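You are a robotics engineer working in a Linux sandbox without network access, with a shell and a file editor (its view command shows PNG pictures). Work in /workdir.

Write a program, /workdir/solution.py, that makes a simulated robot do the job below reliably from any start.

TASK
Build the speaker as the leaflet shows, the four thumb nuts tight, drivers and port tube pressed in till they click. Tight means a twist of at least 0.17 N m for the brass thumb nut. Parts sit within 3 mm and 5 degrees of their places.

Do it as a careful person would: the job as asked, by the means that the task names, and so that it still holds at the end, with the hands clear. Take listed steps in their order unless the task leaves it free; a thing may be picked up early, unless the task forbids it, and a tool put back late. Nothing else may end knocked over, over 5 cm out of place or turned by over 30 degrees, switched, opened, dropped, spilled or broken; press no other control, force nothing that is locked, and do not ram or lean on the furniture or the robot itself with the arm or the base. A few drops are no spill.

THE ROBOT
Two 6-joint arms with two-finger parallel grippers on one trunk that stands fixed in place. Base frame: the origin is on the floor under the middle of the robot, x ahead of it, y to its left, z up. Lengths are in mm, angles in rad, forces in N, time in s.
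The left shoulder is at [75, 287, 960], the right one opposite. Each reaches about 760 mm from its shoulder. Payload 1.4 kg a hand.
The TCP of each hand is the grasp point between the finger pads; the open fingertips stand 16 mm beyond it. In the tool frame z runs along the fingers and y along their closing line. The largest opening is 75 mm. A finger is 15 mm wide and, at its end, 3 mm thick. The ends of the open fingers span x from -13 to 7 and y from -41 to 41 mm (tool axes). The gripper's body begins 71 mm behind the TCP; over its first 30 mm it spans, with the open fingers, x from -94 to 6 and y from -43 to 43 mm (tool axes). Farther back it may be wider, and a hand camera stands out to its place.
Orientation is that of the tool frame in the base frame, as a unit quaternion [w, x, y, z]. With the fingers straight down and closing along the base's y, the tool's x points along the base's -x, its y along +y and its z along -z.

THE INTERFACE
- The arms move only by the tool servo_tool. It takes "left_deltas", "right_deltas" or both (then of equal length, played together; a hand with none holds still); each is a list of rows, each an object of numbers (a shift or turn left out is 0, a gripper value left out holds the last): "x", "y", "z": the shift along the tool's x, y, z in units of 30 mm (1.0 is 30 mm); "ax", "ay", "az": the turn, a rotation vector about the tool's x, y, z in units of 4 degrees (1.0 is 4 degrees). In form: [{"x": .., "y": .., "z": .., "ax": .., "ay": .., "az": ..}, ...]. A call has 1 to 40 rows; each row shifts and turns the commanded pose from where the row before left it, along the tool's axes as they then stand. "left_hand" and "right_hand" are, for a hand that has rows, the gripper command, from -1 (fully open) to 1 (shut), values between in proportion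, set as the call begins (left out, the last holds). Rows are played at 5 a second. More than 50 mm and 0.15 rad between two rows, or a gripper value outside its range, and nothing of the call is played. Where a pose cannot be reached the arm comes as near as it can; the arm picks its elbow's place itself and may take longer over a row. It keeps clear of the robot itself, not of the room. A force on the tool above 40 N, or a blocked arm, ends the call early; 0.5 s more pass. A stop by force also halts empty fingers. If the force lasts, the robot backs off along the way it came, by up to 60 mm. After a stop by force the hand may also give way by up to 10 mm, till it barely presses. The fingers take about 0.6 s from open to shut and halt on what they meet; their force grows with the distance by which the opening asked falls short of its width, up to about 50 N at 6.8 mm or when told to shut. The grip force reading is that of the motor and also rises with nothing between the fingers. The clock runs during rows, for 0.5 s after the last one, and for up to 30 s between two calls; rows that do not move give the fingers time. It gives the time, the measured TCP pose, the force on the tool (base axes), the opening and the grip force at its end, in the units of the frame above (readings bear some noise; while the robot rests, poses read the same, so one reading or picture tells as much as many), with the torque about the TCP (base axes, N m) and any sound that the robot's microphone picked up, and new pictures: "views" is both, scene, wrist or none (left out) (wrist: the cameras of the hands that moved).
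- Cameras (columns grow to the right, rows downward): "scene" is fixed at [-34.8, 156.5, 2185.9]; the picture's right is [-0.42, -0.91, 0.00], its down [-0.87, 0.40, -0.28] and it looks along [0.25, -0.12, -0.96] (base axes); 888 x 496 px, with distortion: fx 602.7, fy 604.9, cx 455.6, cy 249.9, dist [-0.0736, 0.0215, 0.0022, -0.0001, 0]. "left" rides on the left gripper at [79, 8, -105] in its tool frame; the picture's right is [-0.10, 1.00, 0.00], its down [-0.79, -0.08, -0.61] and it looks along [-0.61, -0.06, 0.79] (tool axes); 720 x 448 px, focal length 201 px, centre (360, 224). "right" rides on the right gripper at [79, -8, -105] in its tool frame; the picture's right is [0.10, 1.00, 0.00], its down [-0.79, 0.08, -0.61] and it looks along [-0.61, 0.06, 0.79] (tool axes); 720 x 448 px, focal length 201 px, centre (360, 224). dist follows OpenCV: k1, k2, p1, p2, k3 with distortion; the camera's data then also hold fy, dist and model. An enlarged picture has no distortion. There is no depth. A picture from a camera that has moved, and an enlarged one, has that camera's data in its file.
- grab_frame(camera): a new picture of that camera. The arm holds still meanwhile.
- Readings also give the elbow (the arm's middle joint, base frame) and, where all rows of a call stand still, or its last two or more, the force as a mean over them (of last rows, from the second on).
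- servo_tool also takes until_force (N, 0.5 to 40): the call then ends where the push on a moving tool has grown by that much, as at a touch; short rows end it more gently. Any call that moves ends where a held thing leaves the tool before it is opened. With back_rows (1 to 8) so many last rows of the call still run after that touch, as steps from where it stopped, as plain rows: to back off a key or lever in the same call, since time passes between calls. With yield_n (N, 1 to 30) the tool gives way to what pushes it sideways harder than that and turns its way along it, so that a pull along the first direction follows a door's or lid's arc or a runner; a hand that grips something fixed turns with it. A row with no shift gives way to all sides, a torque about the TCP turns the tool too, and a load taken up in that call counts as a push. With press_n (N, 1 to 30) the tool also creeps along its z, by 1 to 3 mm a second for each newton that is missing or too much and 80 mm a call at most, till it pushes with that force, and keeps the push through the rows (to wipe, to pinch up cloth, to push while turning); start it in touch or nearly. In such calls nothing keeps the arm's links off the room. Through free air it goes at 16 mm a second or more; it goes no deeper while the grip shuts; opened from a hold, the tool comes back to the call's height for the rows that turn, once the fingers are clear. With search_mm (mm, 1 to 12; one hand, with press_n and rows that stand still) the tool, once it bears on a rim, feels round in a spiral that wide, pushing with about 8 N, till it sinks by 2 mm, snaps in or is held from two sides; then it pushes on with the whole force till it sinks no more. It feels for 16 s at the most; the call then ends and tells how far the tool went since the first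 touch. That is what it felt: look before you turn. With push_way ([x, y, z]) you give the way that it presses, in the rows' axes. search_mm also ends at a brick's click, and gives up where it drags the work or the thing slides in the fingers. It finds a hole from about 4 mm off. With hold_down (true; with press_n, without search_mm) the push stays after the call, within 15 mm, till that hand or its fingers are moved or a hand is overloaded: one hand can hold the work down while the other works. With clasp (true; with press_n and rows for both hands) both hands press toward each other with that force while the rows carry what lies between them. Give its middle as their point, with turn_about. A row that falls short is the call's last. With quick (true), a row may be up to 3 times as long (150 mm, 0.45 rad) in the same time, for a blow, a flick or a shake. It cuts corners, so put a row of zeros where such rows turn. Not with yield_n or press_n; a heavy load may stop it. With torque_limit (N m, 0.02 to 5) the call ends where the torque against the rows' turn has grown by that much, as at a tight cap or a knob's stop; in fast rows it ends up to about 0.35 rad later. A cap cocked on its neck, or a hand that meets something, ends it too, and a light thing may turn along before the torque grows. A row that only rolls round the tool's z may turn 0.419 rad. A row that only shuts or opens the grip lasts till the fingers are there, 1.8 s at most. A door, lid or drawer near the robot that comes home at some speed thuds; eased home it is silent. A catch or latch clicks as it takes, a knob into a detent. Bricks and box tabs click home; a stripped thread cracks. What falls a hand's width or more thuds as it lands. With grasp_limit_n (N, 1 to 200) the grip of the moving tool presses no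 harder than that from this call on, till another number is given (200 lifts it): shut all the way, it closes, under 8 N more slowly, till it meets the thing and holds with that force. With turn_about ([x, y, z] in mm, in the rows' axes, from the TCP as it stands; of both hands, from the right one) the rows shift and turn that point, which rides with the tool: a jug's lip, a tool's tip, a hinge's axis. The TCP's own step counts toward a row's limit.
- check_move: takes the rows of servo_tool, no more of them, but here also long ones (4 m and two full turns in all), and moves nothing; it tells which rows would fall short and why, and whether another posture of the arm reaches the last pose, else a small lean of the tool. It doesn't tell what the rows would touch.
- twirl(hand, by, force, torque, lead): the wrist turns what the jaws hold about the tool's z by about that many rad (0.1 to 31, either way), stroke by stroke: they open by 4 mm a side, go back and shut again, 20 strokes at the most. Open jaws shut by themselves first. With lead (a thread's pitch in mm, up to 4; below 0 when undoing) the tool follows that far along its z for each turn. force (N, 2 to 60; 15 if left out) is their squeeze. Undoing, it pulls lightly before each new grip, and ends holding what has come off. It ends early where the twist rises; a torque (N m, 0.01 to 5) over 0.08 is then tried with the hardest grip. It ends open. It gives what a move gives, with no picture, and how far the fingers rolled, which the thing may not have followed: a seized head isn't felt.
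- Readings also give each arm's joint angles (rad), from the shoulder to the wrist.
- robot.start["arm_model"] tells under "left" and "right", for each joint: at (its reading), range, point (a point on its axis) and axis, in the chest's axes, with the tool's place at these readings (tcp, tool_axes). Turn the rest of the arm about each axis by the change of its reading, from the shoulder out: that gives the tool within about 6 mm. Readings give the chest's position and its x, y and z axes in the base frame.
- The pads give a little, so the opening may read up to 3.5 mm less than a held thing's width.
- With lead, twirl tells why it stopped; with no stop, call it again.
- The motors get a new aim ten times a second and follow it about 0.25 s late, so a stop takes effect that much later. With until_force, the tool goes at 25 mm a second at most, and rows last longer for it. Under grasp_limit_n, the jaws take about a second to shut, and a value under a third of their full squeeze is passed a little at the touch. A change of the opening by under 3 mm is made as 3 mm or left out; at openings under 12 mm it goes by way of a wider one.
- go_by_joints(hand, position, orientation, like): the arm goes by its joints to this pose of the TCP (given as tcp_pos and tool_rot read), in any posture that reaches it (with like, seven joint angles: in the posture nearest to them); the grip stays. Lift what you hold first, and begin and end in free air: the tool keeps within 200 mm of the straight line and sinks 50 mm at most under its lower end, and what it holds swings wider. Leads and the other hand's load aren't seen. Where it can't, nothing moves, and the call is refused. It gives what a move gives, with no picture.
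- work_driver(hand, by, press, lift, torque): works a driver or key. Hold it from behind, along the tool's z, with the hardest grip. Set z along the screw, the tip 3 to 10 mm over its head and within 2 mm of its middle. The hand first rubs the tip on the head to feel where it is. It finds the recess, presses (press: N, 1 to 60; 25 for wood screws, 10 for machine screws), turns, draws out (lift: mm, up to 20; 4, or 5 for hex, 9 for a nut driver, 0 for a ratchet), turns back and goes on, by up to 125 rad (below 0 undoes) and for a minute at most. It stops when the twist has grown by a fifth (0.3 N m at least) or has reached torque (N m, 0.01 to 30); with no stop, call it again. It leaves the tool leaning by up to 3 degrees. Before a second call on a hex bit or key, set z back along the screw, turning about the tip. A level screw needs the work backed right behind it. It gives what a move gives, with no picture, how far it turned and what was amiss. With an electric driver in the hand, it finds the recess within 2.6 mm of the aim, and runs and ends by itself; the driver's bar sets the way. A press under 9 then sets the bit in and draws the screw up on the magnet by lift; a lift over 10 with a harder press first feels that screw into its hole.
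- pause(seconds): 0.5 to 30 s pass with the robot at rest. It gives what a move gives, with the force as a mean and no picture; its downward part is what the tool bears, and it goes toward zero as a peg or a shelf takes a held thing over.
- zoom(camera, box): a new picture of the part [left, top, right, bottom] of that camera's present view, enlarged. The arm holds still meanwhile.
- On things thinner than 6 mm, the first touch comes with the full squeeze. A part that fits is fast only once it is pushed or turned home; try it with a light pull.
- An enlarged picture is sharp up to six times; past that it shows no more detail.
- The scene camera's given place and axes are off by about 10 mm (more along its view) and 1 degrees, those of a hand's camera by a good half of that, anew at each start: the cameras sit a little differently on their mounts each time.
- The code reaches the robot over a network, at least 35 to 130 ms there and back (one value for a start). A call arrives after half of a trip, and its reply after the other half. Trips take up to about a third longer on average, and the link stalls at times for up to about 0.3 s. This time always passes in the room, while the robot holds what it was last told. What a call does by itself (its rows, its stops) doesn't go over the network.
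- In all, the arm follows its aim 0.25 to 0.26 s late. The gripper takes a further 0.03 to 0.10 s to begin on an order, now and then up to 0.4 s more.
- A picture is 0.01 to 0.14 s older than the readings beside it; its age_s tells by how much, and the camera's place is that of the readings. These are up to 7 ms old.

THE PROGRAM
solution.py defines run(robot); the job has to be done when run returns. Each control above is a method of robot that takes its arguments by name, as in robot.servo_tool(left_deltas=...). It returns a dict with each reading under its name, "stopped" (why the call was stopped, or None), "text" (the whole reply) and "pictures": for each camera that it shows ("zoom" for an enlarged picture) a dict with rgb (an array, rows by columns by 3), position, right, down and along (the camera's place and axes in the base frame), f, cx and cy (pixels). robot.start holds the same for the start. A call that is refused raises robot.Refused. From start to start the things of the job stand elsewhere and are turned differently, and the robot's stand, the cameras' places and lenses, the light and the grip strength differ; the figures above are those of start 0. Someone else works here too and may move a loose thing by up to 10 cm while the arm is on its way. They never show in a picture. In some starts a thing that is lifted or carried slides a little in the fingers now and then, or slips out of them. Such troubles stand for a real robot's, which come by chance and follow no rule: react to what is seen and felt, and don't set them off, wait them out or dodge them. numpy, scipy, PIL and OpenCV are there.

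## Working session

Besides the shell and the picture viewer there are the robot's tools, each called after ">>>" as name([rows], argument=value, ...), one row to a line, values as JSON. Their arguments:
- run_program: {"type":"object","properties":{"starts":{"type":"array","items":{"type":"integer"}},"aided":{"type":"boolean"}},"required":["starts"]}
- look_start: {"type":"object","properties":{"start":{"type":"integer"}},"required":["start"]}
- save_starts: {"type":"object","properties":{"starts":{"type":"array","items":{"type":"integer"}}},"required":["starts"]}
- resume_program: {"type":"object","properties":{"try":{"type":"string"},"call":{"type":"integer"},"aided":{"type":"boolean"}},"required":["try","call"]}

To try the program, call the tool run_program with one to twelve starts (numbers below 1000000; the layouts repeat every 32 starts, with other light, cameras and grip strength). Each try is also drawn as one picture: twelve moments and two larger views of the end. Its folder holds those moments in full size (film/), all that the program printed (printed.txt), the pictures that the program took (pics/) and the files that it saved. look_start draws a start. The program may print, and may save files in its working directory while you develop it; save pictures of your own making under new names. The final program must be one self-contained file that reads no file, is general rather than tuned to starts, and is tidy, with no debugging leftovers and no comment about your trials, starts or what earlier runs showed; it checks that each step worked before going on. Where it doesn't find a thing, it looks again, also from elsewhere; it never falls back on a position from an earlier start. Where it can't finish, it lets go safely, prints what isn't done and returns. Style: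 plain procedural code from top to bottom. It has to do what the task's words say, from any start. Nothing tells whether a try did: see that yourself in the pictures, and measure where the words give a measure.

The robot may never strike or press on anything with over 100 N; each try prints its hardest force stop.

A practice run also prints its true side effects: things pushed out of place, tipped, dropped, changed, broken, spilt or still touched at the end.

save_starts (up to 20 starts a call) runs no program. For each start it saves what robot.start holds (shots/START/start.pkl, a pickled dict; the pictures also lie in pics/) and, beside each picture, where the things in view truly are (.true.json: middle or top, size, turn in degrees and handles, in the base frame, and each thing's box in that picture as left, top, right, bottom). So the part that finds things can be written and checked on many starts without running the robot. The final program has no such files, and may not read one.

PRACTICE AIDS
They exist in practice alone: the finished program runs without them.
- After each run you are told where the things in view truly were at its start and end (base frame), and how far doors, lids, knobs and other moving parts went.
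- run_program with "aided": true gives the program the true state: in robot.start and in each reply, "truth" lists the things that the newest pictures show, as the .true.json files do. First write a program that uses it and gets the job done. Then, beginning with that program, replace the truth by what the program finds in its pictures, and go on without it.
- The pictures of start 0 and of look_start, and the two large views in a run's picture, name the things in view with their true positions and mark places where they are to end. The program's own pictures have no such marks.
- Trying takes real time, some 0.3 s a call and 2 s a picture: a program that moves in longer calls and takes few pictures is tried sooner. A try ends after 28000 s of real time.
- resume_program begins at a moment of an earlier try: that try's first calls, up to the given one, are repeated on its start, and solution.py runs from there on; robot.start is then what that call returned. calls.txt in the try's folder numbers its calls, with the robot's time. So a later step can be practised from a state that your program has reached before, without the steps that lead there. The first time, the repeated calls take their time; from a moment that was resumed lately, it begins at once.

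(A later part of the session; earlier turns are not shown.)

```bash
cd /workdir; cat src/g_survey.py
```

```text
# ---------------------------------------------------------------- finding things

# Viewpoints of the right hand (x, y, z, yaw, tilt); the left hand's are their mirror images.
VIEWPOINTS = [(300, -230, 1005, 0, 8), (330, -60, 990, -20, 5), (440, -130, 975, 85, 12), (490, -200, 945, 0, 15),
              (430, -260, 965, -75, 8), (400, -350, 965, 25, 15)]
FINGERTIPS = np.array([6.0, 0.0, 16.0])


def snap(hand, box=(0, 0, *PICTURE)):
    picture = call('zoom', camera=hand, box=[float(side) for side in box])['pictures']['zoom']
    return make_view(hand, picture, width(hand))


def new_thing(kind, pose):
    """A thing gets a place, which is its pose in the cabinet's frame, once it is part of the speaker."""
    thing = Record(kind=kind, pose=pose, place=None, done=False)
    cell.things.append(thing)
    return thing


def screens(*left_out):
    """The things that may hide another."""
    return [thing for thing in cell.things if thing not in left_out and thing.kind not in (BOARD, CHEST)]


def find_fingertips(view):
    """Where the middle between the fingertips lies in the camera's frame."""
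    view = SimpleNamespace(**{**vars(view), 'pose': cell.mounts[view.hand], 'free': np.ones_like(view.free)})
    tips = define('fingertips', [block(-9, 0, -9, 9, 90, 99)], lambda eye, up: [('dark', fingertip_edges(view.opening))])
    guesses = search([view], tips, [shift(*view.pose[:3, 2] * depth) for depth in range(-24, 25, 4)], 14)
    best = max((fit([view], tips, guess, guess, [9, 9, 9, 0.05, 0.05, 0.6]) for guess in guesses), key=lambda found: found.count)
    return apply(inv(view.pose) @ best.pose, FINGERTIPS), best.share


def weigh(info):
    """The matrix that turns a sighting's pose error into standard deviations."""
    floor = np.diag(np.r_[0.5, 0.5, 0.5, 0.0015, 0.0015, 0.0015] ** 2)
    values, vectors = np.linalg.eigh(info @ np.linalg.inv(np.eye(6) + floor @ info))
    return np.sqrt(np.maximum(values, 0))[:, None] * vectors.T


def sighting(view, thing, found):
    return SimpleNamespace(view=view, thing=thing, seen=inv(view.pose) @ found.pose, axes=view.pose[:3, :3], weights=weigh(found.info))


def calibrate(sightings, views):
    """Find the arms' flaws, and the landmarks' places on the table, that explain all sightings."""
    marks = [thing for thing in cell.things if any(s.thing is thing for s in sightings)]
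    which = np.array([[thing is s.thing for thing in marks].index(True) for s in sightings])
    hands = np.array([s.view.hand for s in sightings])
    told, seen, weights = (np.array(values) for values in zip(*[(s.view.told, s.seen, s.weights) for s in sightings]))
    places = np.array([thing.pose for thing in marks])

    def unpack(x):
        flaws = dict(zip(HANDS, FLAWS_USUAL + FLAWS_SPREAD * x[:42].reshape(2, 21)))
        dx, dy, turn = x[42:].reshape(-1, 3).T
        return flaws, shift(dx, dy) @ places @ spin('z', turn)

    def misses(x):
        flaws, poses = unpack(x)
        cameras, tips = told.copy(), []
        for hand in set(hands):
            cameras[hands == hand] = true_camera(hand, flaws[hand], told[hands == hand])
            tips.append((apply(inv(true_mount(hand, flaws[hand])), FINGERTIPS) - cell.fingertips[hand]) / 0.2)
        errors = (weights @ twist_between(poses[which], cameras @ seen)[..., None])[..., 0]
        errors /= (1 + (errors ** 2).sum(1, keepdims=True) / 20) ** 0.35
        return np.r_[errors.ravel(), np.ravel(tips), x[:42]]

    start = np.r_[((np.array([cell.flaws[hand] for hand in HANDS]) - FLAWS_USUAL) / FLAWS_SPREAD).ravel(), np.zeros(3 * len(marks))]
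    cell.flaws, poses = unpack(least_squares(misses, start, max_nfev=25, ftol=1e-4).x)
    for thing, pose in zip(marks, poses):
        thing.pose = pose
    for view in views:
        locate_view(view)


def sight(view, thing, span, tilt):
    """A sighting of a landmark that may be off by that many mm and degrees, or None."""
    others = screens(thing)
    guesses = search([view], thing.kind, thing.pose @ spin('z', np.array([-1, 0, 1]) * tilt), span, others, 2)
    reaches = (span / 3, span / 5, 8, 5, 3, 2) if span > 24 else (5, 3, 2)
    fits = [fit([view], thing.kind, guess, guess, [span] * 3 + [tilt] * 3, others, reaches) for guess in guesses]
    best = max(fits, key=lambda found: found.count)
    return sighting(view, thing, best) if best.count > 50 and best.share > 0.4 else None


def table_grid(z, step=4):
    return np.stack(np.broadcast_arrays(*np.mgrid[170:800:step, -680:680:step], z), -1).astype(float)


def guess_board(view):
    """Where the board on the camera's own side lies, going by the front part of its green surface."""
    grid = table_grid(BOARD_TOP)
    pixels = to_pixels(view, grid)
    usable = in_sight(view, pixels) & (grid[..., 1] * FEET[view.hand][1, 3] > 0)
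    green = lookup(shade(view, 'green'), pixels)[..., 0]
    patch = np.float32(usable & (green > np.percentile(green[usable], 95) - 0.17))
    cover = cv2.blur(patch, (67, 20), borderType=cv2.BORDER_CONSTANT)
    score = cover - np.pad(cover, ((20, 0), (0, 0)))[:-20]
    return shift(*grid[np.unravel_index(score.argmax(), score.shape)] + (114, 0, 0))


def support(x, y):
    """The height of the surface under a place."""
    on_board = any((np.abs(apply(inv(board.pose), (x, y, 0))[:2]) < (160, 140)).all() for board in cell.boards)
    return BOARD_TOP if on_board else TABLE


def likely_places(views, kind, near, radius):
    """Free places at which most views show a patch of this kind's shape and colour, the likeliest first."""
    shape = apply(kind.rests[0], kind.points)
    grid = table_grid(TABLE + shape[:, 2].max())
    left, right = (board.pose[:3, 3] for board in cell.boards)
    within = ((grid[..., :2] > (cell.table_front + 10, right[1] - 250)) & (grid[..., :2] < (right[0] + 280, left[1] + 250))).all(-1)
    plans = []
    for view in views:
        pixels = to_pixels(view, grid)
        steep = unit(view.pose[:3, 3] - grid)[..., 2] > 0.55
        plan = np.ma.masked_array(lookup(shade(view, kind.colour), pixels)[..., 0], ~(in_sight(view, pixels) & within & steep))
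        plans.append(plan - np.ma.median(plan))
    plan = np.maximum(np.float32(np.ma.median(np.ma.stack(plans), 0).filled(0)), -0.25)
    half = int(kind.size / 4) + 6
    headings = np.arange(0, 180, 7.5) if kind.size > 100 else np.zeros(1)
    scores = []
    for turn in headings:
        outer = apply(spin('z', turn), shape) if kind.size > 100 else ring(0.5 * kind.size + 3, 0)
        inner = cv2.fillConvexPoly(np.zeros((2 * half + 1,) * 2, 'float32'), cv2.convexHull(np.int32(outer[:, 1::-1] / 4 + half + 0.5)), 1)
        around = cv2.dilate(inner, np.ones((11, 11))) - cv2.dilate(inner, np.ones((3, 3)))
        scores.append(cv2.filter2D(plan, -1, inner / inner.sum() - around / around.sum(), borderType=cv2.BORDER_CONSTANT))
    score, turn = np.max(scores, 0), headings[np.argmax(scores, 0)]
    taken = height_map(standing(), 4)[tuple((grid[..., :2] - MAP_CORNER).astype(int).transpose(2, 0, 1))] > BOARD_TOP + 5
    peaks = (score == ndimage.maximum_filter(score, half)) & within & ~taken
    peaks &= np.linalg.norm(grid[..., :2] - near[:2], axis=-1) < radius
    order = np.argsort(-score[peaks])[:12]
    return shift(*grid[peaks][order].T) @ spin('z', turn[peaks][order])


def best_views(views, point, count):
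    usable = [view for view in views if in_sight(view, to_pixels(view, point + block(-12, 12, -12, 12, 0, 0))).all()
              and unhidden(point[None], view.pose[:3, 3], screens())[0]]
    return sorted(usable, key=lambda view: np.linalg.norm((view.pose[:3, 3] - point) * (1.5, 1.5, 1)) / view.f)[:count]


def recognise(views, kind, place, span, others):
    """The best fit of a kind of thing, resting in any of its ways near a place."""
    guesses = shift(z=support(*place[:2, 3]) - place[2, 3]) @ place @ kind.rests
    fits = [fit(views, kind, guess, guess, [15, 15, 5, 8, 8, 15], others) for guess in search(views, kind, guesses, span, others, 4)]
    return max(fits, key=lambda found: found.share)


def refit(views, thing, span, spread, axes=np.eye(3)):
    """The best fit of a thing near where it is thought to be."""
    others = screens(thing)
    turn = [0] if thing.kind.symmetry is ROUND or span < 4 else [-spread[5] / 2, 0, spread[5] / 2]
    guesses = [thing.pose, *search(views, thing.kind, thing.pose @ spin('z', turn), span, others, 1)]
    fits = [fit(views, thing.kind, guess, thing.pose, spread, others, axes=axes) for guess in guesses]
    return max(fits, key=lambda found: found.count)


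def find(views, kind, near, radius):
    """The pose of a thing of this kind that is not known yet, or None."""
    best = None
    for place in likely_places(views, kind, near, radius):
        close = best_views(views, place[:3, 3], 3)
        found = close and recognise(close, kind, place, min(0.4 * kind.size + 4, 24), screens())
        if found and found.share > (best.share if best else 0.58):
            best = found
            if found.share > 0.7:
                break
    return best and best.pose


def sight_all(views, things, span, tilt):
    return [seen for view in views for thing in things if (seen := sight(view, thing, span, tilt))]


def find_leaflet(views):
    """The leaflet stands behind the boards."""
    behind = np.mean([board.pose[0, 3] for board in cell.boards]) + 205
    near = best_views(views, np.array([behind + 20, 50, TABLE + 40]), 5)
    guesses = product(shift(behind, np.arange(-200, 301, 100), TABLE), spin('z', [-8, -4, 0, 4, 8]))
    fits = [fit(near, LEAFLET, guess, guess, [40, 40, 3, 1, 1, 8], screens(), (20, 12, 8, 5, 3, 2))
            for guess in search(near, LEAFLET, guesses, 60, screens(), 4)]
    return max(fits, key=lambda found: found.count)


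def learn_arms(views):
    """Find the boards, the cabinet and the baffle, and calibrate both arms on them."""
    own = {hand: [view for view in views if view.hand == hand] for hand in HANDS}
    cell.boards = [new_thing(BOARD, guess_board(own[hand][0])) for hand in HANDS]
    sightings = []
    for number, pair in enumerate(zip(*own.values())):
        for view, board in zip(pair, cell.boards):
            sightings += sight_all([view], [board], 36 if number else 60, 3 if number else 6)
        calibrate(sightings, views)
    for hand, board in zip(HANDS, cell.boards[::-1]):
        sightings += sight_all(own[hand][:2], [board], 60, 3)
    calibrate(sightings, views)
    cell.table_front = min(board.pose[0, 3] for board in cell.boards) - 205
    left, right = (board.pose[:3, 3] for board in cell.boards)
    for kind, near, z in ((CABINET, (left + right) / 2, RIM), (BAFFLE, left, BOARD_TOP + 26)):
        pose = find(views, kind, near, 260)
        if pose is None:
            raise Trouble(f'the {kind.name} was not found')
        new_thing(kind, level(pose, z))
    for span in (20, 8):
        sightings = sight_all(views, cell.things[-4:], span, 1)
        calibrate(sightings, views)
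    cell.cabinet, cell.speaker_known = cell.things[-2], True
    cell.cabinet.place = np.eye(4)


def look_round(hand, aside=0.0):
    """Take wide pictures of the table from all of a hand's viewpoints, shifted that far toward the middle."""
    side = -np.sign(FEET[hand][1, 3])
    views = []
    for x, y, z, yaw, tilt in VIEWPOINTS:
        travel(hand, stance(x - aside / 2, side * (y + aside), z, side * yaw, tilt), 0 if hand in cell.fingertips else None)
        if hand not in cell.fingertips:
            cell.fingertips[hand], _ = find_fingertips(snap(hand, (270, 160, 450, 272)))
            cell.flaws[hand][15:18] = FINGERTIPS - apply(cell.mounts[hand], cell.fingertips[hand])
            grip(hand, 0)
        views.append(snap(hand))
    return views


def parts(kind):
    return [thing for thing in cell.things if thing.kind is kind]


def loose(kind):
    return [thing for thing in parts(kind) if thing.place is None]


def missing():
    return [kind for kind, step in STEPS.items() for _ in range(len(step.places) - len(parts(kind)))]


def forget(thing):
    cell.things.remove(thing)
    cell.last_seen[thing.kind] = middle(thing)


def landmark():
    """The part of the speaker that shows best where it stands."""
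    return next((thing for thing in parts(BAFFLE) if thing.place is not None), cell.cabinet)


def put_speaker(pose):
    """Note the pose of the speaker's landmark, and so of all its parts."""
    origin = pose @ inv(landmark().place)
    for thing in cell.things:
        if thing.place is not None:
            thing.pose = origin @ thing.place


def views_of(views, thing):
    top = apply(thing.pose, thing.kind.points)[:, 2].max()
    return best_views(views, np.r_[middle(thing)[:2], top + 2], 3)


def find_speaker(views):
    """Look for the speaker where it stood, then all round there. Tells whether it was found."""
    mark = landmark()
    close = views_of(views, mark)
    others = [thing for thing in screens() if thing.place is None]
    for turns, span in (([0], 12), (np.arange(-90, 91, 6), 110)):
        guesses = search(close, mark.kind, mark.pose @ spin('z', turns), span, others, 6) if close else []
        for guess in guesses:
            found = fit(close, mark.kind, guess, guess, [15, 15, 2, 0.5, 0.5, 8], others, (14, 8, 5, 3, 2))
            if found.share > 0.55:
                put_speaker(found.pose)
                return True
    return False


def take_stock(views):
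    """Forget the loose parts that are not where they were, and look for all that are missing."""
    for thing in [thing for kind in STEPS for thing in loose(kind)]:
        close = [view for view in views_of(views, thing) if np.linalg.norm(view.pose[:3, 3] - middle(thing)) < 400]
        if close and refit(close, thing, 6, [5, 5, 3, 3, 3, 5]).share < 0.4:
            forget(thing)
    for kind in missing():
        pose = find(views, kind, cell.last_seen[kind], 340)
        if pose is not None:
            new_thing(kind, pose)


def look_again(enough, near):
    """Look from more and more places, beginning with the hand that is nearer to a point, until enough is known."""
    hands = sorted(HANDS, key=lambda hand: np.linalg.norm(FEET[hand][:3, 3] - near))
    views = [snap(cell.active)]
    for hand, aside in [(None, 0)] + [(hand, aside) for aside in (30, -25) for hand in hands]:
        views += look_round(hand, aside) if hand else []
        cell.speaker_known = find_speaker(views) or cell.speaker_known
        take_stock(views)
        if cell.speaker_known and enough():
            return True
    return False


def start_up(robot):
    cell.robot, cell.readings, cell.sounds = robot, dict(robot.start), ''
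    cell.lenses = {hand: robot.start['pictures'][hand] for hand in HANDS}
    cell.mounts = {hand: inv(read_tool(hand)) @ camera_of(cell.lenses[hand]) for hand in HANDS}
    cell.flaws = {hand: FLAWS_USUAL.copy() for hand in HANDS}
    cell.aims = {hand: read_tool(hand) for hand in HANDS}
    cell.lags = {hand: np.zeros(6) for hand in HANDS}
    cell.things, cell.fingertips, cell.held, cell.active = [], {}, None, 'right'
    new_thing(CHEST, np.eye(4))


def find_everything(views):
    learn_arms(views)
    new_thing(LEAFLET, find_leaflet(views).pose)
    left, right = (board.pose[:3, 3] for board in cell.boards)
    cell.last_seen = {kind: right if kind.symmetry is ROUND else left for kind in STEPS}
    holder = cell.boards[0].pose @ BRACE_HOLDER
    found = recognise(best_views(views, holder[:3, 3], 3), BRACE, holder, 15, screens())
    if found.share > 0.55:
        new_thing(BRACE, found.pose)
    take_stock(views)


def survey():
    find_everything(look_round('left') + look_round('right'))
    if missing():
        look_again(lambda: not missing(), cell.last_seen[missing()[0]])
```

```bash
cd /workdir; cat src/h_planning.py src/i_handling.py
```

```text
# ---------------------------------------------------------------- planning

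HOVER = 50.0
GAPE = 14.0
DETOUR = 0.45
NUT_OPENING = 38.0


def clearance_maps(*left_out):
    return [(worth, height_map(standing(*left_out), margin)) for worth, margin in ((0.4, 1), (0.75, 4), (1.0, 8))]


def comfort(hand, tools, opening=None, maps=(), least=0.5):
    """From 1 down to 0: how well the hand can come straight down to these poses."""
    merit = np.zeros(len(tools))
    which = np.flatnonzero((tools[:, 2, 2] < -0.62) & (np.abs(tools[:, 2, 1]) < 0.36))
    joints = np.minimum(leeway(hand, tools[which]), leeway(hand, shift(z=HOVER) @ tools[which]))
    which, joints = which[joints > 0], joints[joints > 0]
    clear = which
    merit[which] = 0.0 if maps else 1.0
    for worth, heights in maps:
        clear = clear[headroom(heights, tools[clear], hand_points(opening)) > least]
        merit[clear] = worth
    tilt = np.degrees(np.arccos(np.clip(-tools[which, 2, 2], -1, 1)))
    merit[which] *= (1 - np.exp(-joints / 7)) * (1 - np.maximum(tilt - 8, 0) / 100 - np.abs(tools[which, 2, 1]))
    return merit


def holds(kind):
    """Every way to hold a kind of thing: the hand, the span and the tool's pose in the thing's frame."""
    return [(hand, span, grasp) for hand in HANDS for span, grasps in kind.grips for grasp in grasps]


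def comforts(kind, poses, gape, maps=()):
    """The comfort of each hold (last axis) on a thing at these poses (first axis) in each of its symmetries."""
    shape = len(poses), len(kind.symmetry), -1
    return np.concatenate([comfort(hand, product(poses, kind.symmetry, grasps), span + gape, maps).reshape(shape)
                           for hand in HANDS for span, grasps in kind.grips], -1)


def free_poses(thing, step, margin):
    """Poses in which a thing can be set down between the boards or on the right one."""
    left, right = (board.pose[:3, 3] for board in cell.boards)
    spots = [shift(x, y, support(x, y)) for x in np.arange(cell.table_front + 45, right[0] + 120, step)
             for y in np.arange(right[1] - 100, left[1] - 160, step)]
    poses = product(spots, thing.kind.stages)
    corners = apply(poses, np.vstack(thing.kind.solids)[::3])
    on_table = corners[..., 0].min(1) > cell.table_front + 12
    poses = poses[on_table]
    return poses[headroom(height_map(standing(thing), margin), poses, thing.kind.points) > -2]


def plan_move(thing, goals, gape, worth=1.0):
    """The first move on a thing's best way to one of the goals, with stops on the table to change the hold."""
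    kind, maps = thing.kind, clearance_maps(thing)
    take = comforts(kind, thing.pose[None], GAPE, maps)[0]
    put = comforts(kind, goals, gape, maps) * np.reshape(worth, (-1, 1, 1))
    places, last = goals, len(goals)
    if (take.max(0) * put.max((0, 1))).max() < DETOUR * 0.7:
        stops = free_poses(thing, 45, 12)
        stops = stops[::1 + len(stops) // 250]
        there = comforts(kind, stops, GAPE, maps)
        onward = put.max((0, 1))
        for _ in range(3):
            via = there * DETOUR * (there * onward).max((1, 2), keepdims=True, initial=0)
            onward = np.maximum(onward, via.max((0, 1), initial=0))
        places, put = np.vstack([goals, stops]), np.vstack([put, via])
    merit = take.max(0) * put
    place, turn, hold = np.unravel_index(merit.argmax(), merit.shape)
    hand, span, grasp = holds(kind)[hold]
    return SimpleNamespace(hand=hand, span=span, grasp=grasp, relabel=kind.symmetry[take[:, hold].argmax()], merit=merit.max(),
                           goal=places[place] @ kind.symmetry[turn], final=place < last)


def plan_cabinet():
    """The cabinet's next move to where all of the job is in good reach, or None if it may stay."""
    cabinet = cell.cabinet
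    places = np.vstack([cabinet.pose[None], free_poses(cabinet, 15, 7)])
    studs = apply(places, np.c_[STUDS, np.zeros(4)])
    far = np.min([np.linalg.norm((studs - foot[:3, 3])[..., :2], axis=-1) for foot in FEET.values()], 0).max(1)
    worth = np.clip((500 - far) / 75, 0.02, 1) * np.clip((studs[..., 0].min(1) - 225) / 50, 0.02, 1)
    for thing in cell.things:
        if thing.kind in (BAFFLE, BRACE):
            take = comforts(thing.kind, thing.pose[None], GAPE).max(1)
            worth *= (take * comforts(thing.kind, places @ PLACES[thing.kind][0], GAPE).max(1)).max(1) / max(take.max(), 0.01)
    if worth[0] > 0.6 * worth.max():
        return None
    best = np.argsort(-worth)[:200]
    return plan_move(cabinet, places[best], GAPE, (worth[best] / worth.max()) ** 2)


def plan_stop(hand):
    """The best pose in which to set the held thing down as it is held now."""
    thing = cell.held
    stops = product(np.vstack([cell.taken_from[None], free_poses(thing, 45, 12)]), thing.kind.symmetry)
    merit = comfort(hand, stops @ inv(cell.in_hand), width(hand) + 10, clearance_maps())
    merit *= np.exp(-np.linalg.norm(stops[:, :2, 3] - cell.taken_from[:2, 3], axis=1) / 300)
    return stops[merit.argmax()]


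def plan_arc(nut):
    """The hand that can turn a nut farthest in one stroke, and its upright holds on the nut along that stroke."""
    grasps = product(spin('z', np.arange(0, -720, -7.5)), spin('y', 180), shift(z=-7))
    tools = nut.pose @ grasps
    clear = headroom(height_map(standing(nut), 3), tools, hand_points(NUT_OPENING)) > 3
    arcs = []
    for hand in HANDS:
        room = np.minimum(leeway(hand, tools), leeway(hand, shift(z=25) @ tools))
        runs, count = ndimage.label(clear & (room > 4))
        arcs += [(np.minimum(room, 15)[runs == run].sum(), hand, grasps[runs == run]) for run in range(1, count + 1)]
    if not any(len(arc) > 3 for _, _, arc in arcs):
        raise Trouble('a thumb nut is out of reach')
    return max(arcs, key=lambda arc: arc[0])[1:]


# ---------------------------------------------------------------- looking closely, taking and setting down

def look(hand, thing, margin=8.0):
    """An enlarged picture of a thing and what lies round it."""
    lens = cell.lenses[hand]
    mount = true_mount(hand, cell.flaws[hand])
    if cell.held:
        cell.held.pose = tool(hand) @ cell.in_hand
    points = apply(thing.pose, np.vstack(thing.kind.solids))
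    wide = SimpleNamespace(pose=tool(hand) @ mount, f=lens['f'], centre=np.array([lens['cx'], lens['cy']]))
    pixels = np.clip(to_pixels(wide, np.vstack([points + offset for offset in block(*[-margin, margin] * 2, 0, 0)])), 0, PICTURE)
    size = PICTURE * np.clip((np.ptp(pixels, axis=0) / PICTURE).max(), 1 / 6, 1)
    corner = np.clip((pixels.min(0) + pixels.max(0) - size) / 2, 0, PICTURE - size)
    view = snap(hand, (*corner, *(corner + size)))
    view.tool = view.pose @ inv(mount)
    if cell.held:
        cell.held.pose = view.tool @ cell.in_hand
    return view


def check_speaker(hand, span=3):
    """Look at the speaker and correct the poses of all its parts."""
    mark = landmark()
    found = refit([look(hand, mark)], mark, span, [span, span, 1.5, 0.4, 0.4, span / 2])
    if found.share < 0.5:
        cell.speaker_known = False
        raise Trouble('the speaker is not where it was')
    put_speaker(found.pose)


def check(hand, thing):
    """Look at a loose part and correct its pose."""
    view = look(hand, thing, 14)
    found = refit([view], thing, 12, [8, 8, 3, 6, 6, 8])
    if found.share < 0.5:
        forget(thing)
        raise Trouble(f'the {thing.kind.name} is not where it was')
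    upright = level(found.pose, support(*found.pose[:2, 3]) + thing.kind.rests[0][2, 3])
    if np.all(np.less(gap(found.pose, upright), 5)):
        found = fit([view], thing.kind, found.pose, upright, [8, 8, 1, 0.4, 0.4, 6], screens(thing), (8, 5, 3, 2))
    thing.pose = found.pose


def holding(hand):
    return -5 < width(hand) - cell.span < 7 and cell.readings[hand + '_grasp_force'] > 2


def check_hold(hand):
    """Look at the held part and correct its pose in the hand."""
    if not holding(hand):
        raise Trouble(f'the {cell.held.kind.name} is not in the hand')
    view = look(hand, cell.held, 12)
    for span, spread in ((3, [2, 0.5, 2, 1.5, 3, 1.5]), (9, [8, 0.8, 8, 2, 15, 2])):
        found = refit([view], cell.held, span, spread, view.tool[:3, :3])
        if found.share > 0.5:
            cell.held.pose, cell.in_hand = found.pose, inv(view.tool) @ found.pose
            return
    raise Trouble(f'the {cell.held.kind.name} is not held as planned')


def take(thing, plan, force=200):
    hand = plan.hand
    grasp = plan.relabel @ plan.grasp
    planned = thing.pose @ grasp
    travel(hand, shift(z=HOVER) @ planned, opening=plan.span + GAPE)
    if thing is cell.cabinet:
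        check_speaker(hand, 12)
    else:
        check(hand, thing)
    goal = thing.pose @ grasp
    if np.any(np.greater(gap(goal, planned), (15, 15))):
        raise Trouble(f'the {thing.kind.name} has moved')
    come_down(hand, goal, HOVER - 8, pace=9)
    if gap(tool(hand), goal)[0] > 6:
        raise Trouble(f'something is in the way at the {thing.kind.name}')
    grip(hand, 0, force)
    thing.pose = thing.pose @ plan.relabel
    cell.held, cell.span, cell.taken_from, cell.in_hand = thing, plan.span, thing.pose, inv(tool(hand)) @ thing.pose
    cell.in_hand[1, 3] = inv(plan.grasp)[1, 3]
    if not holding(hand):
        raise Trouble(f'the {thing.kind.name} was missed')
    push(hand, shift(z=HOVER) @ goal, pace=12)
    note_lag(hand)


def let_go(hand, gape, rise=HOVER):
    """Take the strain off the arm, part the jaws and go up."""
    here = tool(hand)
    cell.lags[hand] *= 0
    push(hand, here)
    thing, cell.held = cell.held, None
    thing.pose = here @ cell.in_hand
    grip(hand, min(cell.span + gape, 75))
    push(hand, shift(z=8) @ here, shift(z=rise) @ here, pace=12)


def set_down(hand, pose):
    """Put the held thing on the table or a board."""
    thing = cell.held
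    travel(hand, shift(z=25) @ pose @ inv(cell.in_hand))
    if thing is not cell.cabinet:
        check_hold(hand)
    push(hand, shift(z=6) @ pose @ inv(cell.in_hand))
    cell.lags[hand] *= 0
    push(hand, shift(z=-3) @ pose @ inv(cell.in_hand), pace=3)
    let_go(hand, 10)
    if thing is cell.cabinet:
        put_speaker(pose)
        check_speaker(hand, 15)
    else:
        found = recognise([look(hand, thing, 25)], thing.kind, level(shift(*middle(thing)) @ spin('z', heading(pose)), TABLE), 14, screens(thing))
        thing.pose = found.pose if found.share > 0.5 else thing.pose


def get_clear():
    """After trouble: put down what is still held, free the fingers and go up."""
    hand = cell.active
    if cell.held and holding(hand):
        push(hand, shift(z=HOVER + 25) @ tool(hand), pace=10)
        return set_down(hand, plan_stop(hand))
    if cell.held is cell.cabinet:
        put_speaker(level(tool(hand) @ cell.in_hand, RIM))
        cell.speaker_known = False
    elif cell.held:
        cell.held.pose = tool(hand) @ cell.in_hand
        forget(cell.held)
    cell.held = None
    cell.lags[hand] *= 0
    if cell.readings[hand + '_grasp_force'] > 2:
        grip(hand, min(width(hand) + 10, 75))
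    push(hand, shift(z=max(900 - tool(hand)[2, 3], 10)) @ tool(hand), pace=12)
```

```bash
cd /workdir; cat src/j_building.py
```

```text
# ---------------------------------------------------------------- the steps of the leaflet

PECKS = [(0, 0), (0, 0), (0, 0), (0, 1), (0, -1), (1, 0), (-1, 0), (1, 1), (-1, -1), (1, -1), (-1, 1)]
NUT_SEAT, PITCH = 27.0, 1.0
SNUG, TIGHT = 0.22, 0.32
PRESS_OPENINGS = {WOOFER: 50, TWEETER: 34, TUBE: 29}


def over(place, height):
    """The tool's pose that holds the part that high over its place in the cabinet."""
    return cell.cabinet.pose @ shift(z=height) @ place @ inv(cell.in_hand)


def off_place(hand, place):
    """How far the held part is from its place: sideways at its worst point, and in height."""
    points = np.vstack(cell.held.kind.solids)
    off = apply(inv(cell.cabinet.pose) @ tool(hand) @ cell.in_hand, points) - apply(place, points)
    return np.linalg.norm(off[:, :2], axis=1).max(), off[:, 2].mean()


def line_up(hand, place, height, within):
    for more in np.arange(5) * 0.15:
        settle(hand, over(place, height))
        check_speaker(hand)
        if off_place(hand, place)[0] < within + more:
            break


def enter(hand, step, place):
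    """Line the held part up over its place and lower it gently, until it sinks past where it engages."""
    top, bottom = step.engages
    for aside in PECKS:
        check_hold(hand)
        if not comfort(hand, over(place, step.rests)[None], cell.span, clearance_maps()[:1], -5)[0]:
            raise Trouble(f'the {step.kind.name} has slid in the hand')
        aim = shift(*aside) @ place
        line_up(hand, aim, top + 4, step.within)
        push(hand, over(aim, bottom - 6), pace=2.5)
        if off_place(hand, place)[1] < bottom - 2.5:
            return
        push(hand, over(aim, top + 8))
    raise Trouble(f'the {step.kind.name} does not go in')


def confirm(hand, thing, place, slack):
    """See that a part that was let go sits at its place."""
    thing.pose = cell.cabinet.pose @ place
    if thing.kind is not BAFFLE:
        check_speaker(hand)
        thing.pose = cell.cabinet.pose @ place
    found = refit([look(hand, thing)], thing, 6, [4, 4, 2.5, 4, 4, 4])
    if found.share < 0.4:
        forget(thing)
        raise Trouble(f'the {thing.kind.name} is not seen at its place')
    if np.any(np.greater(gap(found.pose, thing.pose), (slack, 7))):
        thing.pose = found.pose
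        raise Trouble(f'the {thing.kind.name} is off its place')
    thing.place = place


def fit_in(hand, step, place):
    """Bring the held part to its place in the speaker."""
    thing = cell.held
    clear = max(step.engages[0], -apply(place, thing.kind.points)[:, 2].min()) + 20
    travel(hand, over(place, clear))
    check_speaker(hand, 8)
    enter(hand, step, place)
    for extra in (0, 4, 8):
        push(hand, over(place, (step.rests or -3) - extra), pace=6)
        if off_place(hand, place)[1] < step.rests + 2.5:
            break
    else:
        raise Trouble(f'the {thing.kind.name} is stuck above its place')
    let_go(hand, step.gape, 55 - min(place[2, 3], 0) / 2)
    confirm(hand, thing, place, step.slack)


def bring(step, place):
    """Move the best placed loose part one stage on toward a place. Tells whether it is there."""
    goal = cell.cabinet.pose @ shift(z=step.rests) @ place
    plans = []
    for thing in sorted(loose(step.kind), key=lambda thing: gap(thing.pose, goal)[0]):
        plans.append((plan_move(thing, goal[None], step.gape), thing))
        if plans[-1][0].merit > 0.1:
            break
    plan, thing = max(plans, key=lambda entry: entry[0].merit)
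    if plan.merit <= 0:
        raise Trouble(f'no way was found to bring a {step.kind.name} to its place')
    place = place @ inv(goal) @ plan.goal
    take(thing, plan, step.force)
    if plan.final:
        fit_in(plan.hand, step, place)
    else:
        set_down(plan.hand, plan.goal)
    return plan.final


def bring_cabinet():
    """Move the cabinet one stage on toward where the whole job is in reach. Tells whether it is there."""
    plan = plan_cabinet()
    if plan is None or plan.merit <= 0:
        return True
    take(cell.cabinet, plan)
    set_down(plan.hand, plan.goal)
    return False


def tighten(nut):
    """Run a nut down stroke by stroke until it bites, then turn it on in small steps. Tells whether it is tight."""
    hand, arc = plan_arc(nut)
    travel(hand, shift(z=25) @ nut.pose @ arc[0], opening=NUT_OPENING)
    check_speaker(hand, 8)
    seat = cell.cabinet.pose @ shift(z=NUT_SEAT - nut.place[2, 3]) @ nut.place
    found = refit([look(hand, nut)], nut, 4, [3, 3, 0.7, 1, 1, 1])
    if found.share < 0.4:
        forget(nut)
        raise Trouble('a thumb nut is gone from its stud')
    settle(hand, nut.pose @ arc[0])
    for _ in range(int(8.5 * 48 / len(arc))):
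        tools = nut.pose @ arc[::2]
        bites = push(hand, tools[0], *tools, pace=32, opening=0, rest=0, quick=True, torque_limit=SNUG)
        reached = gap(tools, tool(hand))[1].argmin()
        nut.place = shift(z=-min(reached / 24 * PITCH, (nut.pose - seat)[2, 3])) @ nut.place
        nut.pose = cell.cabinet.pose @ nut.place
        push(hand, tools[reached], *tools[reached::-1], pace=32, opening=NUT_OPENING, rest=0, quick=True)
        if bites:
            break
    grip(hand, 0)
    for grasp in arc[1:7]:
        push(hand, nut.pose @ grasp, pace=10, rest=2)
        nut.done = cell.readings[hand + '_wrist_torque'][2] > TIGHT
        if nut.done:
            break
    grip(hand, NUT_OPENING)
    push(hand, shift(z=30) @ tool(hand), pace=12)
    found = refit([look(hand, nut)], nut, 4, [3, 3, 3, 1, 1, 1])
    nut.done &= (found.pose - seat)[2, 3] < 2.5
    return nut.done


def press_home(thing):
    """Press on a part's flange with both fingertips, harder and harder until it clicks. Tells whether it did."""
    opening = PRESS_OPENINGS[thing.kind]
    holds = product(ROUND, spin('y', 180 - np.array([0, 10, 20, 30])), shift(z=-16))
    tools = thing.pose @ holds
    ease = {hand: comfort(hand, shift(z=4) @ tools, opening, clearance_maps(thing)) / (1 + gap(tools, tool(hand))[1] / 300) for hand in HANDS}
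    hand = max(HANDS, key=lambda hand: ease[hand].max() * (1 + (hand == cell.active)))
    hold = holds[ease[hand].argmax()]
    travel(hand, shift(z=22) @ thing.pose @ hold, opening)
    check_speaker(hand, 5)
    settle(hand, shift(z=7) @ thing.pose @ hold)
    cell.sounds = ''
    for depth in range(20, 90, 8):
        push(hand, shift(z=-depth) @ thing.pose @ hold, pace=5)
        thing.done = 'snap' in cell.sounds
        if thing.done or cell.readings[hand + '_force'][2] > 29:
            break
    push(hand, thing.pose @ hold, shift(z=35) @ thing.pose @ hold, pace=12)
    return thing.done


def part_at(step, place):
    return next((thing for thing in parts(step.kind) if thing.place is not None and np.abs(thing.place - place)[:2, 3].max() < 1), None)


def fill(step, place):
    """One attempt at getting a part to a place. Tells whether it is there."""
    if not loose(step.kind) and not look_again(lambda: loose(step.kind), cell.last_seen[step.kind]):
        raise Defeat(f'a {step.kind.name} was not found')
    return bring(step, place)


def finish(step, place):
    """One attempt at making the part at a place fast. Tells whether it is."""
    thing = part_at(step, place)
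    if thing is None:
        fill(step, place)
        return False
    return tighten(thing) if step.kind is NUT else press_home(thing)


def persist(attempt, *arguments):
    """Repeat an attempt until it works; after trouble, get clear and look round first."""
    upset = False
    for _ in range(12):
        try:
            if upset:
                get_clear()
                look_again(lambda: True, middle(cell.cabinet))
                upset = False
            if attempt(*arguments):
                return
        except Trouble as trouble:
            print(f'{trouble}; trying again')
            upset = True
    raise Defeat('it did not work in 12 attempts')


def build():
    persist(bring_cabinet)
    for step in STEPS.values():
        for place in step.places:
            persist(fill, step, place)
            if step.kind in PRESS_OPENINGS:
                persist(finish, step, place)
        if step.kind is NUT:
            for place in sorted(step.places, key=lambda place: (cell.cabinet.pose @ place)[1, 3]):
                persist(finish, step, place)


def not_done():
    """The leaflet's steps that are still open."""
    return [step.kind.name for step in STEPS.values() for place in step.places
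            if not (thing := part_at(step, place)) or step.kind.symmetry is ROUND and not thing.done]


def run(robot):
    start_up(robot)
    try:
        survey()
        build()
    except (Trouble, Defeat) as reason:
        print(f'Giving up: {reason}')
    for _ in range(3):
        try:
            get_clear()
            park(cell.active)
            break
        except Trouble as trouble:
            print(trouble)
    print('Not done: ' + ', '.join(not_done()) if not_done() else 'The speaker is built.')
```

```bash
cd /workdir; cat dev/harness.py dev/rp.py dev/plansim.py dev/truth.py dev/ov.py dev/ed.py dev/res.sh; ls runs | tail -5; ls runs/026* | head
```

```text
# ======== dev harness (not in the final program)
import pickle, sys, time, traceback
np.set_printoptions(precision=2, suppress=True, linewidth=200)
LOG=[]; NOTE=open('note.txt','w') if 'NO_FILES' not in globals() else sys.stdout
def note(*a): print('%.0f #%d'%(cell.readings['time_s'],len(LOG)-1),*a,file=NOTE,flush=True)
_call=call
def call(name, **kw):
    r=_call(name,**kw)
    LOG.append(dict(name=name,kw=kw,r={k:v for k,v in r.items() if k!='pictures'},state={k:v for k,v in cell.readings.items() if k not in('pictures','truth','arm_model')},
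        pics={c:{k:v for k,v in p.items() if k!='rgb'} for c,p in (r.get('pictures') or {}).items()},flaws={h:f.copy() for h,f in cell.flaws.items()},tag=getattr(cell,'tag',None)))
    if r.get('stopped'): note('STOP',name,r['stopped'])
    return r
def dev_start(robot):
    r=robot.start
    LOG.append(dict(name='start',kw=None,r={k:v for k,v in r.items() if k!='pictures'},state={k:v for k,v in r.items() if k!='pictures'},pics={c:{k:v for k,v in p.items() if k!='rgb'} for c,p in (r.get('pictures') or {}).items()}))
def dev_save(): pickle.dump(LOG,open('log.pkl','wb'))
def show(p): return '(%.1f %.1f %.1f y%.1f t%.1f)'%(*p[:3,3],heading(p),np.degrees(np.arccos(np.clip(abs(p[2,2]),-1,1))))
def diff(a,b):
    t=twist_between(a,b); return '[%.1f %.1f %.1f|%.1f %.1f %.1f]'%(*t[:3],*np.degrees(t[3:]))
def dev_draw(view,things,tag):
    im=np.ascontiguousarray((np.exp(view.log)-12).clip(0,255).astype('uint8')[:,:,::-1])
    cv2.drawContours(im,cv2.findContours(view.free,cv2.RETR_LIST,cv2.CHAIN_APPROX_NONE)[0],-1,(160,60,0),1)
    for t in things:
        for name,ed in visible_edges(view,t.kind,t.pose,screens(t)):
            for q in to_pixels(view,apply(t.pose,ed[:,:3])): cv2.circle(im,(int((q[0]-.5)*16),int((q[1]-.5)*16)),16,(0,255,0),-1,cv2.LINE_AA,4)
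    cv2.putText(im,'%d %s'%(len(LOG)-1,tag),(5,20),0,0.6,(255,255,0),2); cv2.imwrite('ov_%03d.jpg'%(len(LOG)-1),im)
_look,_refit,_snap=look,refit,snap
def snap(*a,**k):
    cell.view=_snap(*a,**k); return cell.view
def refit(view,thing,*a,**k):
    f=_refit(view,thing,*a,**k); note('refit',thing.kind.name,'%.2f n%d'%(f.share,f.count),diff(thing.pose,f.pose)); return f
def _wrap(name):
    fn=globals()[name]
    def g(*a,**k):
        r=fn(*a,**k); ts=[t for t in (*a,cell.held,landmark() if name=='check_speaker' else None) if isinstance(t,Record) and hasattr(t,'pose')]
        dev_draw(cell.view,ts,name); return r
    globals()[name]=g
for _n in ('check','check_hold','check_speaker'): _wrap(_n)
_off=off_place
def off_place(h,place):
    r=_off(h,place); note('off %.1f %.1f'%r,diff(place,inv(cell.cabinet.pose)@tool(h)@cell.in_hand),'lag',cell.lags[h],'F',np.round(cell.readings[h+'_force']),'w',width(h)); return r
def status(h,goal=None,tag=''):
    r=cell.readings; note(tag,'F',np.round(r[h+'_force'],1),'T',np.round(r[h+'_wrist_torque'],2),'w',r[h+'_width'],'g',r[h+'_grasp_force'],diff(goal,tool(h)) if goal is not None else '',r.get('sound') or '')
KINDS={k.name:k for k in list(globals().values()) if isinstance(k,Record) and hasattr(k,'solids')}
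def checkpoint(tag):
    d={k:v for k,v in vars(cell).items() if k not in ('robot','things','boards','cabinet','held','view','lenses','readings')}
    d['lenses']={h:{k:v for k,v in l.items() if k!='rgb'} for h,l in cell.lenses.items()}
    d['readings']={k:v for k,v in cell.readings.items() if k not in('pictures','truth')}
    d['things']=[{**vars(t),'kind':t.kind.name} for t in cell.things]; d['heldi']=cell.things.index(cell.held) if cell.held else None
    pickle.dump(d,open('cp_%03d.pkl'%(len(LOG)-1),'wb')); note('CHECKPOINT',tag)
def restore(robot,d):
    vars(cell).update(d); cell.robot=robot; cell.things=[Record(**{**t,'kind':KINDS[t['kind']]}) for t in d['things']]
    cell.boards=[t for t in cell.things if t.kind is BOARD]; cell.cabinet=[t for t in cell.things if t.kind is CABINET][0]
    cell.held=cell.things[d['heldi']] if d['heldi'] is not None else None
def dev_run(robot,body):
    dev_start(robot)
    try:
        if 'RESUME' in globals():
            import base64; d=pickle.loads(base64.b64decode(RESUME)); restore(robot,d); LOG.extend([LOG[0]]*RESUME_AT)
        else: survey(robot); checkpoint('survey')
        body()
    except Exception: print(traceback.format_exc()[-900:])
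    finally: dev_save()
import pickle,glob,cv2,numpy as np
import lib
from lib import *
np.set_printoptions(precision=2, suppress=True, linewidth=220)
def log(run):
    run=sorted(glob.glob(f'/workdir/runs/{run}*'))[-1]
    L=pickle.load(open(run+'/log.pkl','rb'))
    files=sorted(f for f in glob.glob(run+'/pics/*.png') if not f.split('/')[-1].startswith('000'))
    E=[(i,e) for i,e in enumerate(L) if e['name']!='start' and e['pics']]
    files=files[-len(E):] if E else []
    for (i,e),f in zip(E,files): e['file']=f; e['i']=i
    return L,[e for i,e in E]
def picture(e):
    p=dict(list(e['pics'].values())[0]); p['rgb']=cv2.imread(e['file'])[:,:,::-1].copy(); return p
def cam(p): return frame(p['position'],np.c_[p['right'],p['down'],p['along']])
def mounts(L):
    cell.readings=dict(L[0]['state']); return {h:inv(read_tool(h))@cam(L[0]['pics'][h]) for h in HANDS}
def draw(view,things,im=None,col=(0,255,0),rad=12):
    if im is None: im=np.ascontiguousarray((np.exp(view.log)-12).clip(0,255).astype('uint8')[:,:,::-1]); im[view.free==0]=im[view.free==0]//2+[60,0,0]
    for t in things:
        for name,ed in visible_edges(view,t.kind,t.pose,[]):
            for q in to_pixels(view,apply(t.pose,ed[:,:3])): cv2.circle(im,(int((q[0]-.5)*16),int((q[1]-.5)*16)),rad,col,-1,cv2.LINE_AA,4)
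    return im
def sheet(ims,cols=2,scale=1,name='a.png'):
    ims=[cv2.resize(i,None,fx=scale,fy=scale,interpolation=cv2.INTER_AREA) for i in ims]
    while len(ims)%cols: ims.append(ims[0]*0)
    cv2.imwrite(name,np.vstack([np.hstack(ims[i:i+cols]) for i in range(0,len(ims),cols)]))
def show(p): return '(%.1f %.1f %.1f y%.1f t%.1f)'%(*p[:3,3],heading(p),np.degrees(np.arccos(np.clip(p[2,2],-1,1))))
def old_survey(run):
    L,E=log(run); cell.mounts=mounts(L); cell.flaws={h:FLAWS_USUAL.copy() for h in HANDS}; cell.things=[]; cell.held=None; cell.boards=[]; cell.fingertips={}
    views=[]
    for h,k in (('left',0),('right',9)):
        cell.fingertips[h],_=find_fingertips(make_view(h,picture(E[k]),75))
        cell.flaws[h][15:18]=FINGERTIPS-apply(cell.mounts[h],cell.fingertips[h])
        views+=[make_view(h,picture(E[k+j]),0) for j in (2,7,4,5,6,3)]
    return views
def load(r):
    views,cell.flaws,cell.mounts,cell.fingertips,T,cell.table_front=pickle.load(open(f'/tmp/{r}.pkl','rb'))
    K={k.name:k for k in (BOARD,CABINET,BAFFLE)}; cell.things=[]; cell.held=None
    for n,p in T: new_thing(K[n],p)
    for v in views: v.shades={}
    cell.boards=cell.things[:2]; return views
def replay(run,i,opening=None):
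    L,E=log(run); e=[e for e in E if e['i']==i][0]
    if 'flaws' in e: cell.flaws=e['flaws']
    h=e['kw']['camera']; return make_view(h,picture(e),e['state'][h+'_width'] if opening is None else opening)
KINDS={k.name:k for k in list(vars(lib).values()) if isinstance(k,Record) and hasattr(k,'solids')}
def restore(run,i):
    d=pickle.load(open(sorted(glob.glob(f'/workdir/runs/{run}*'))[-1]+'/cp_%03d.pkl'%i,'rb'))
    vars(cell).update(d); cell.things=[Record(**{**t,'kind':KINDS[t['kind']]}) for t in d['things']]
    cell.boards=[t for t in cell.things if t.kind is BOARD]; cell.cabinet=[t for t in cell.things if t.kind is CABINET][0]
    cell.held=cell.things[d['heldi']] if d['heldi'] is not None else None
def crop(view,pose,centre,half,pts,size=360,gain=1):
    q=to_pixels(view,apply(pose,np.array(centre,float))); s=size/2/(half*view.f/np.linalg.norm(view.pose[:3,3]-apply(pose,np.array(centre,float))))
    M=np.array([[s,0,size/2-(q[0]-.5)*s-.5],[0,s,size/2-(q[1]-.5)*s-.5]]); im=cv2.warpAffine(np.ascontiguousarray(((np.exp(view.log)-12)*gain).clip(0,255).astype('uint8')[:,:,::-1]),M,(size,size),flags=cv2.INTER_CUBIC)
    for p in (to_pixels(view,apply(pose,pts[:,:3]))-q)*s+size/2-.5:
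        if abs(p).max()<2000: cv2.circle(im,(int(p[0]*16),int(p[1]*16)),12,(0,255,0),-1,cv2.LINE_AA,4)
    return im
def wire(b,step=1.5):
    return np.vstack([np.linspace(p,q,int(np.linalg.norm(p-q)/step)+2) for i,p in enumerate(b) for q in b[:i] if (p!=q).sum()==1])
def groups(run):
    L,E=log(run); G={}
    for e in E:
        if e.get('tag'):
            cell.flaws=e['flaws']; h=e['kw']['camera']; G.setdefault(e['tag'],[]).append(make_view(h,picture(e),e['state'][h+'_width']))
    return G
def resurvey(run):
    L,E=log(run); cell.mounts=mounts(L); cell.flaws={h:FLAWS_USUAL.copy() for h in HANDS}; cell.things=[]; cell.held=None; cell.fingertips={}; new_thing(CHEST,np.eye(4)); views=[]
    for h,k in (('left',0),('right',7)):
        cell.fingertips[h],_=find_fingertips(make_view(h,picture(E[k]),75))
        cell.flaws[h][15:18]=FINGERTIPS-apply(cell.mounts[h],cell.fingertips[h])
        views+=[make_view(h,picture(e),0) for e in E[k+1:k+7]]
    return views
from rp import *
from truth import *
import time,sys
cell.flaws={h:FLAWS_USUAL.copy() for h in HANDS}
def tl(p): return np.degrees(np.arccos(np.clip(-p[2,2],-1,1)))
for s in map(int,sys.argv[1:]):
    world(s); t0=time.time(); out='%2d '%s; cab=cell.cabinet; cab.place=np.eye(4)
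    new_thing(LEAFLET,shift(np.mean([b.pose[0,3] for b in cell.boards])+205,0,740))
    for k in range(4):
        p=plan_cabinet()
        if p is None: break
        out+='[%s%d %.2f>(%d %d %d)]'%(p.hand[0],tl(cab.pose@p.grasp),p.merit,*p.goal[:2,3],heading(p.goal))
        if p.merit<=0: break
        cab.pose=p.goal
    for kind,st in STEPS.items():
        out+=' '+kind.name.split()[-1][:2].upper()
        for pl in st.places:
            goal=cab.pose@shift(z=st.rests)@pl
            for k in range(5):
                plans=[]
                for t in sorted(loose(kind),key=lambda t:gap(t.pose,goal)[0]):
                    plans.append((plan_move(t,goal[None],st.gape),t))
                    if plans[-1][0].merit>0.1: break
                p,t=max(plans,key=lambda e:e[0].merit); t.pose=p.goal
                if kind is NUT and not p.final and p.goal[2,2]>0.8: t.pose=level(p.goal,support(*p.goal[:2,3])+15)
                out+=('%s%d'%(p.hand[0],tl(p.goal@p.grasp)) if p.merit>0 else '!!!!')+('(%d)'%(p.merit*10) if p.final else '>')
                if p.final or p.merit<=0: break
            t.place=pl; t.pose=cab.pose@pl
        if kind is NUT:
            for t in parts(NUT):
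                try: h,a=plan_arc(t); out+=' %s%d'%(h[0],len(a))
                except Trouble: out+=' XX'
    print(out,'%ds'%(time.time()-t0),flush=True)
import json,numpy as np
def truth(s):
    T={}
    for c in ['scene','left','right']:
        for t in json.load(open(f'/workdir/shots/{s%32}/pics/000_{c}.true.json'))['things']:
            T.setdefault((t['name'],tuple(t['centre'])),t)
    return list(T.values())
def one(T,n): return [t for t in T if n in t['name']]
def world(s):
    """cell.things from truth"""
    import lib as L
    T=truth(s); L.cell.things=[]; L.cell.held=None; sh,sp=L.shift,L.spin
    bl=one(T,'cabinet parts')[0]; br=one(T,'driver parts')
    br=br[0] if br else dict(centre=[bl['centre'][0],np.mean([t['centre'][1] for n in ('woofer','nut','tweeter','tube') for t in one(T,n)])-30],yaw=-90)
    L.cell.boards=[L.new_thing(L.BOARD,sh(*b['centre'][:2],748)@sp('z',b['yaw']+90)) for b in (bl,br)]
    L.cell.table_front=min(b.pose[0,3] for b in L.cell.boards)-205
    for k,n in ((L.CABINET,'speaker cabinet'),(L.BAFFLE,'baffle'),(L.BRACE,'brace'),(L.CROSSOVER,'crossover'),(L.PAD,'pad'),(L.WOOFER,'woofer'),(L.TWEETER,'tweeter'),(L.TUBE,'tube'),(L.NUT,'nut')):
        for t in one(T,n):
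            tilt=t['tilt'] if k in (L.TUBE,L.NUT) else 0
            L.new_thing(k,sh(*t['centre'])@sp('z',t['yaw'])@sp('y',tilt)@sh(*-k.middle))
    L.cell.cabinet=L.cell.things[2]
    L.new_thing(L.CHEST,np.eye(4))
import sys,glob,cv2,numpy as np
d=sorted(glob.glob(f'/workdir/runs/{sys.argv[1]}*'))[-1]; cols=int(sys.argv[2]); sc=float(sys.argv[3])
F=[f'{d}/ov_{int(n):03d}.jpg' for n in sys.argv[4:]] or sorted(glob.glob(d+'/ov_*.jpg'))
ims=[cv2.resize(cv2.imread(f),None,fx=sc,fy=sc,interpolation=cv2.INTER_AREA) for f in F]
while len(ims)%cols: ims.append(ims[0]*0)
cv2.imwrite('/workdir/dev/a.png',np.vstack([np.hstack(ims[i:i+cols]) for i in range(0,len(ims),cols)]))
def sub(f,a,b,new):
    f='/workdir/src/'+f; s=open(f).read(); i=s.index(a); j=s.index(b,i) if b else len(s); open(f,'w').write(s[:i]+new+s[j:])
def rep(f,a,b):
    f='/workdir/src/'+f; s=open(f).read(); assert a in s,(f,a); open(f,'w').write(s.replace(a,b))
#!/bin/bash
# res.sh RUN CALL x.py : dev build that restores the checkpoint of that run
cd /workdir; d=$(ls -d runs/$1* | tail -1); printf "RESUME='%s'\nRESUME_AT=%d\n" "$(base64 -w0 $d/cp_$(printf %03d $2).pkl)" $2 > /tmp/resume.py
dev/build.sh /tmp/resume.py "${@:3}"; echo $d
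022_start17
023_start17
024_start17
025_start17
026_start17
calls.txt
cp_199.pkl
cp_212.pkl
cp_234.pkl
cp_247.pkl
film
film.png
log.pkl
note.txt
ov_177.jpg
```

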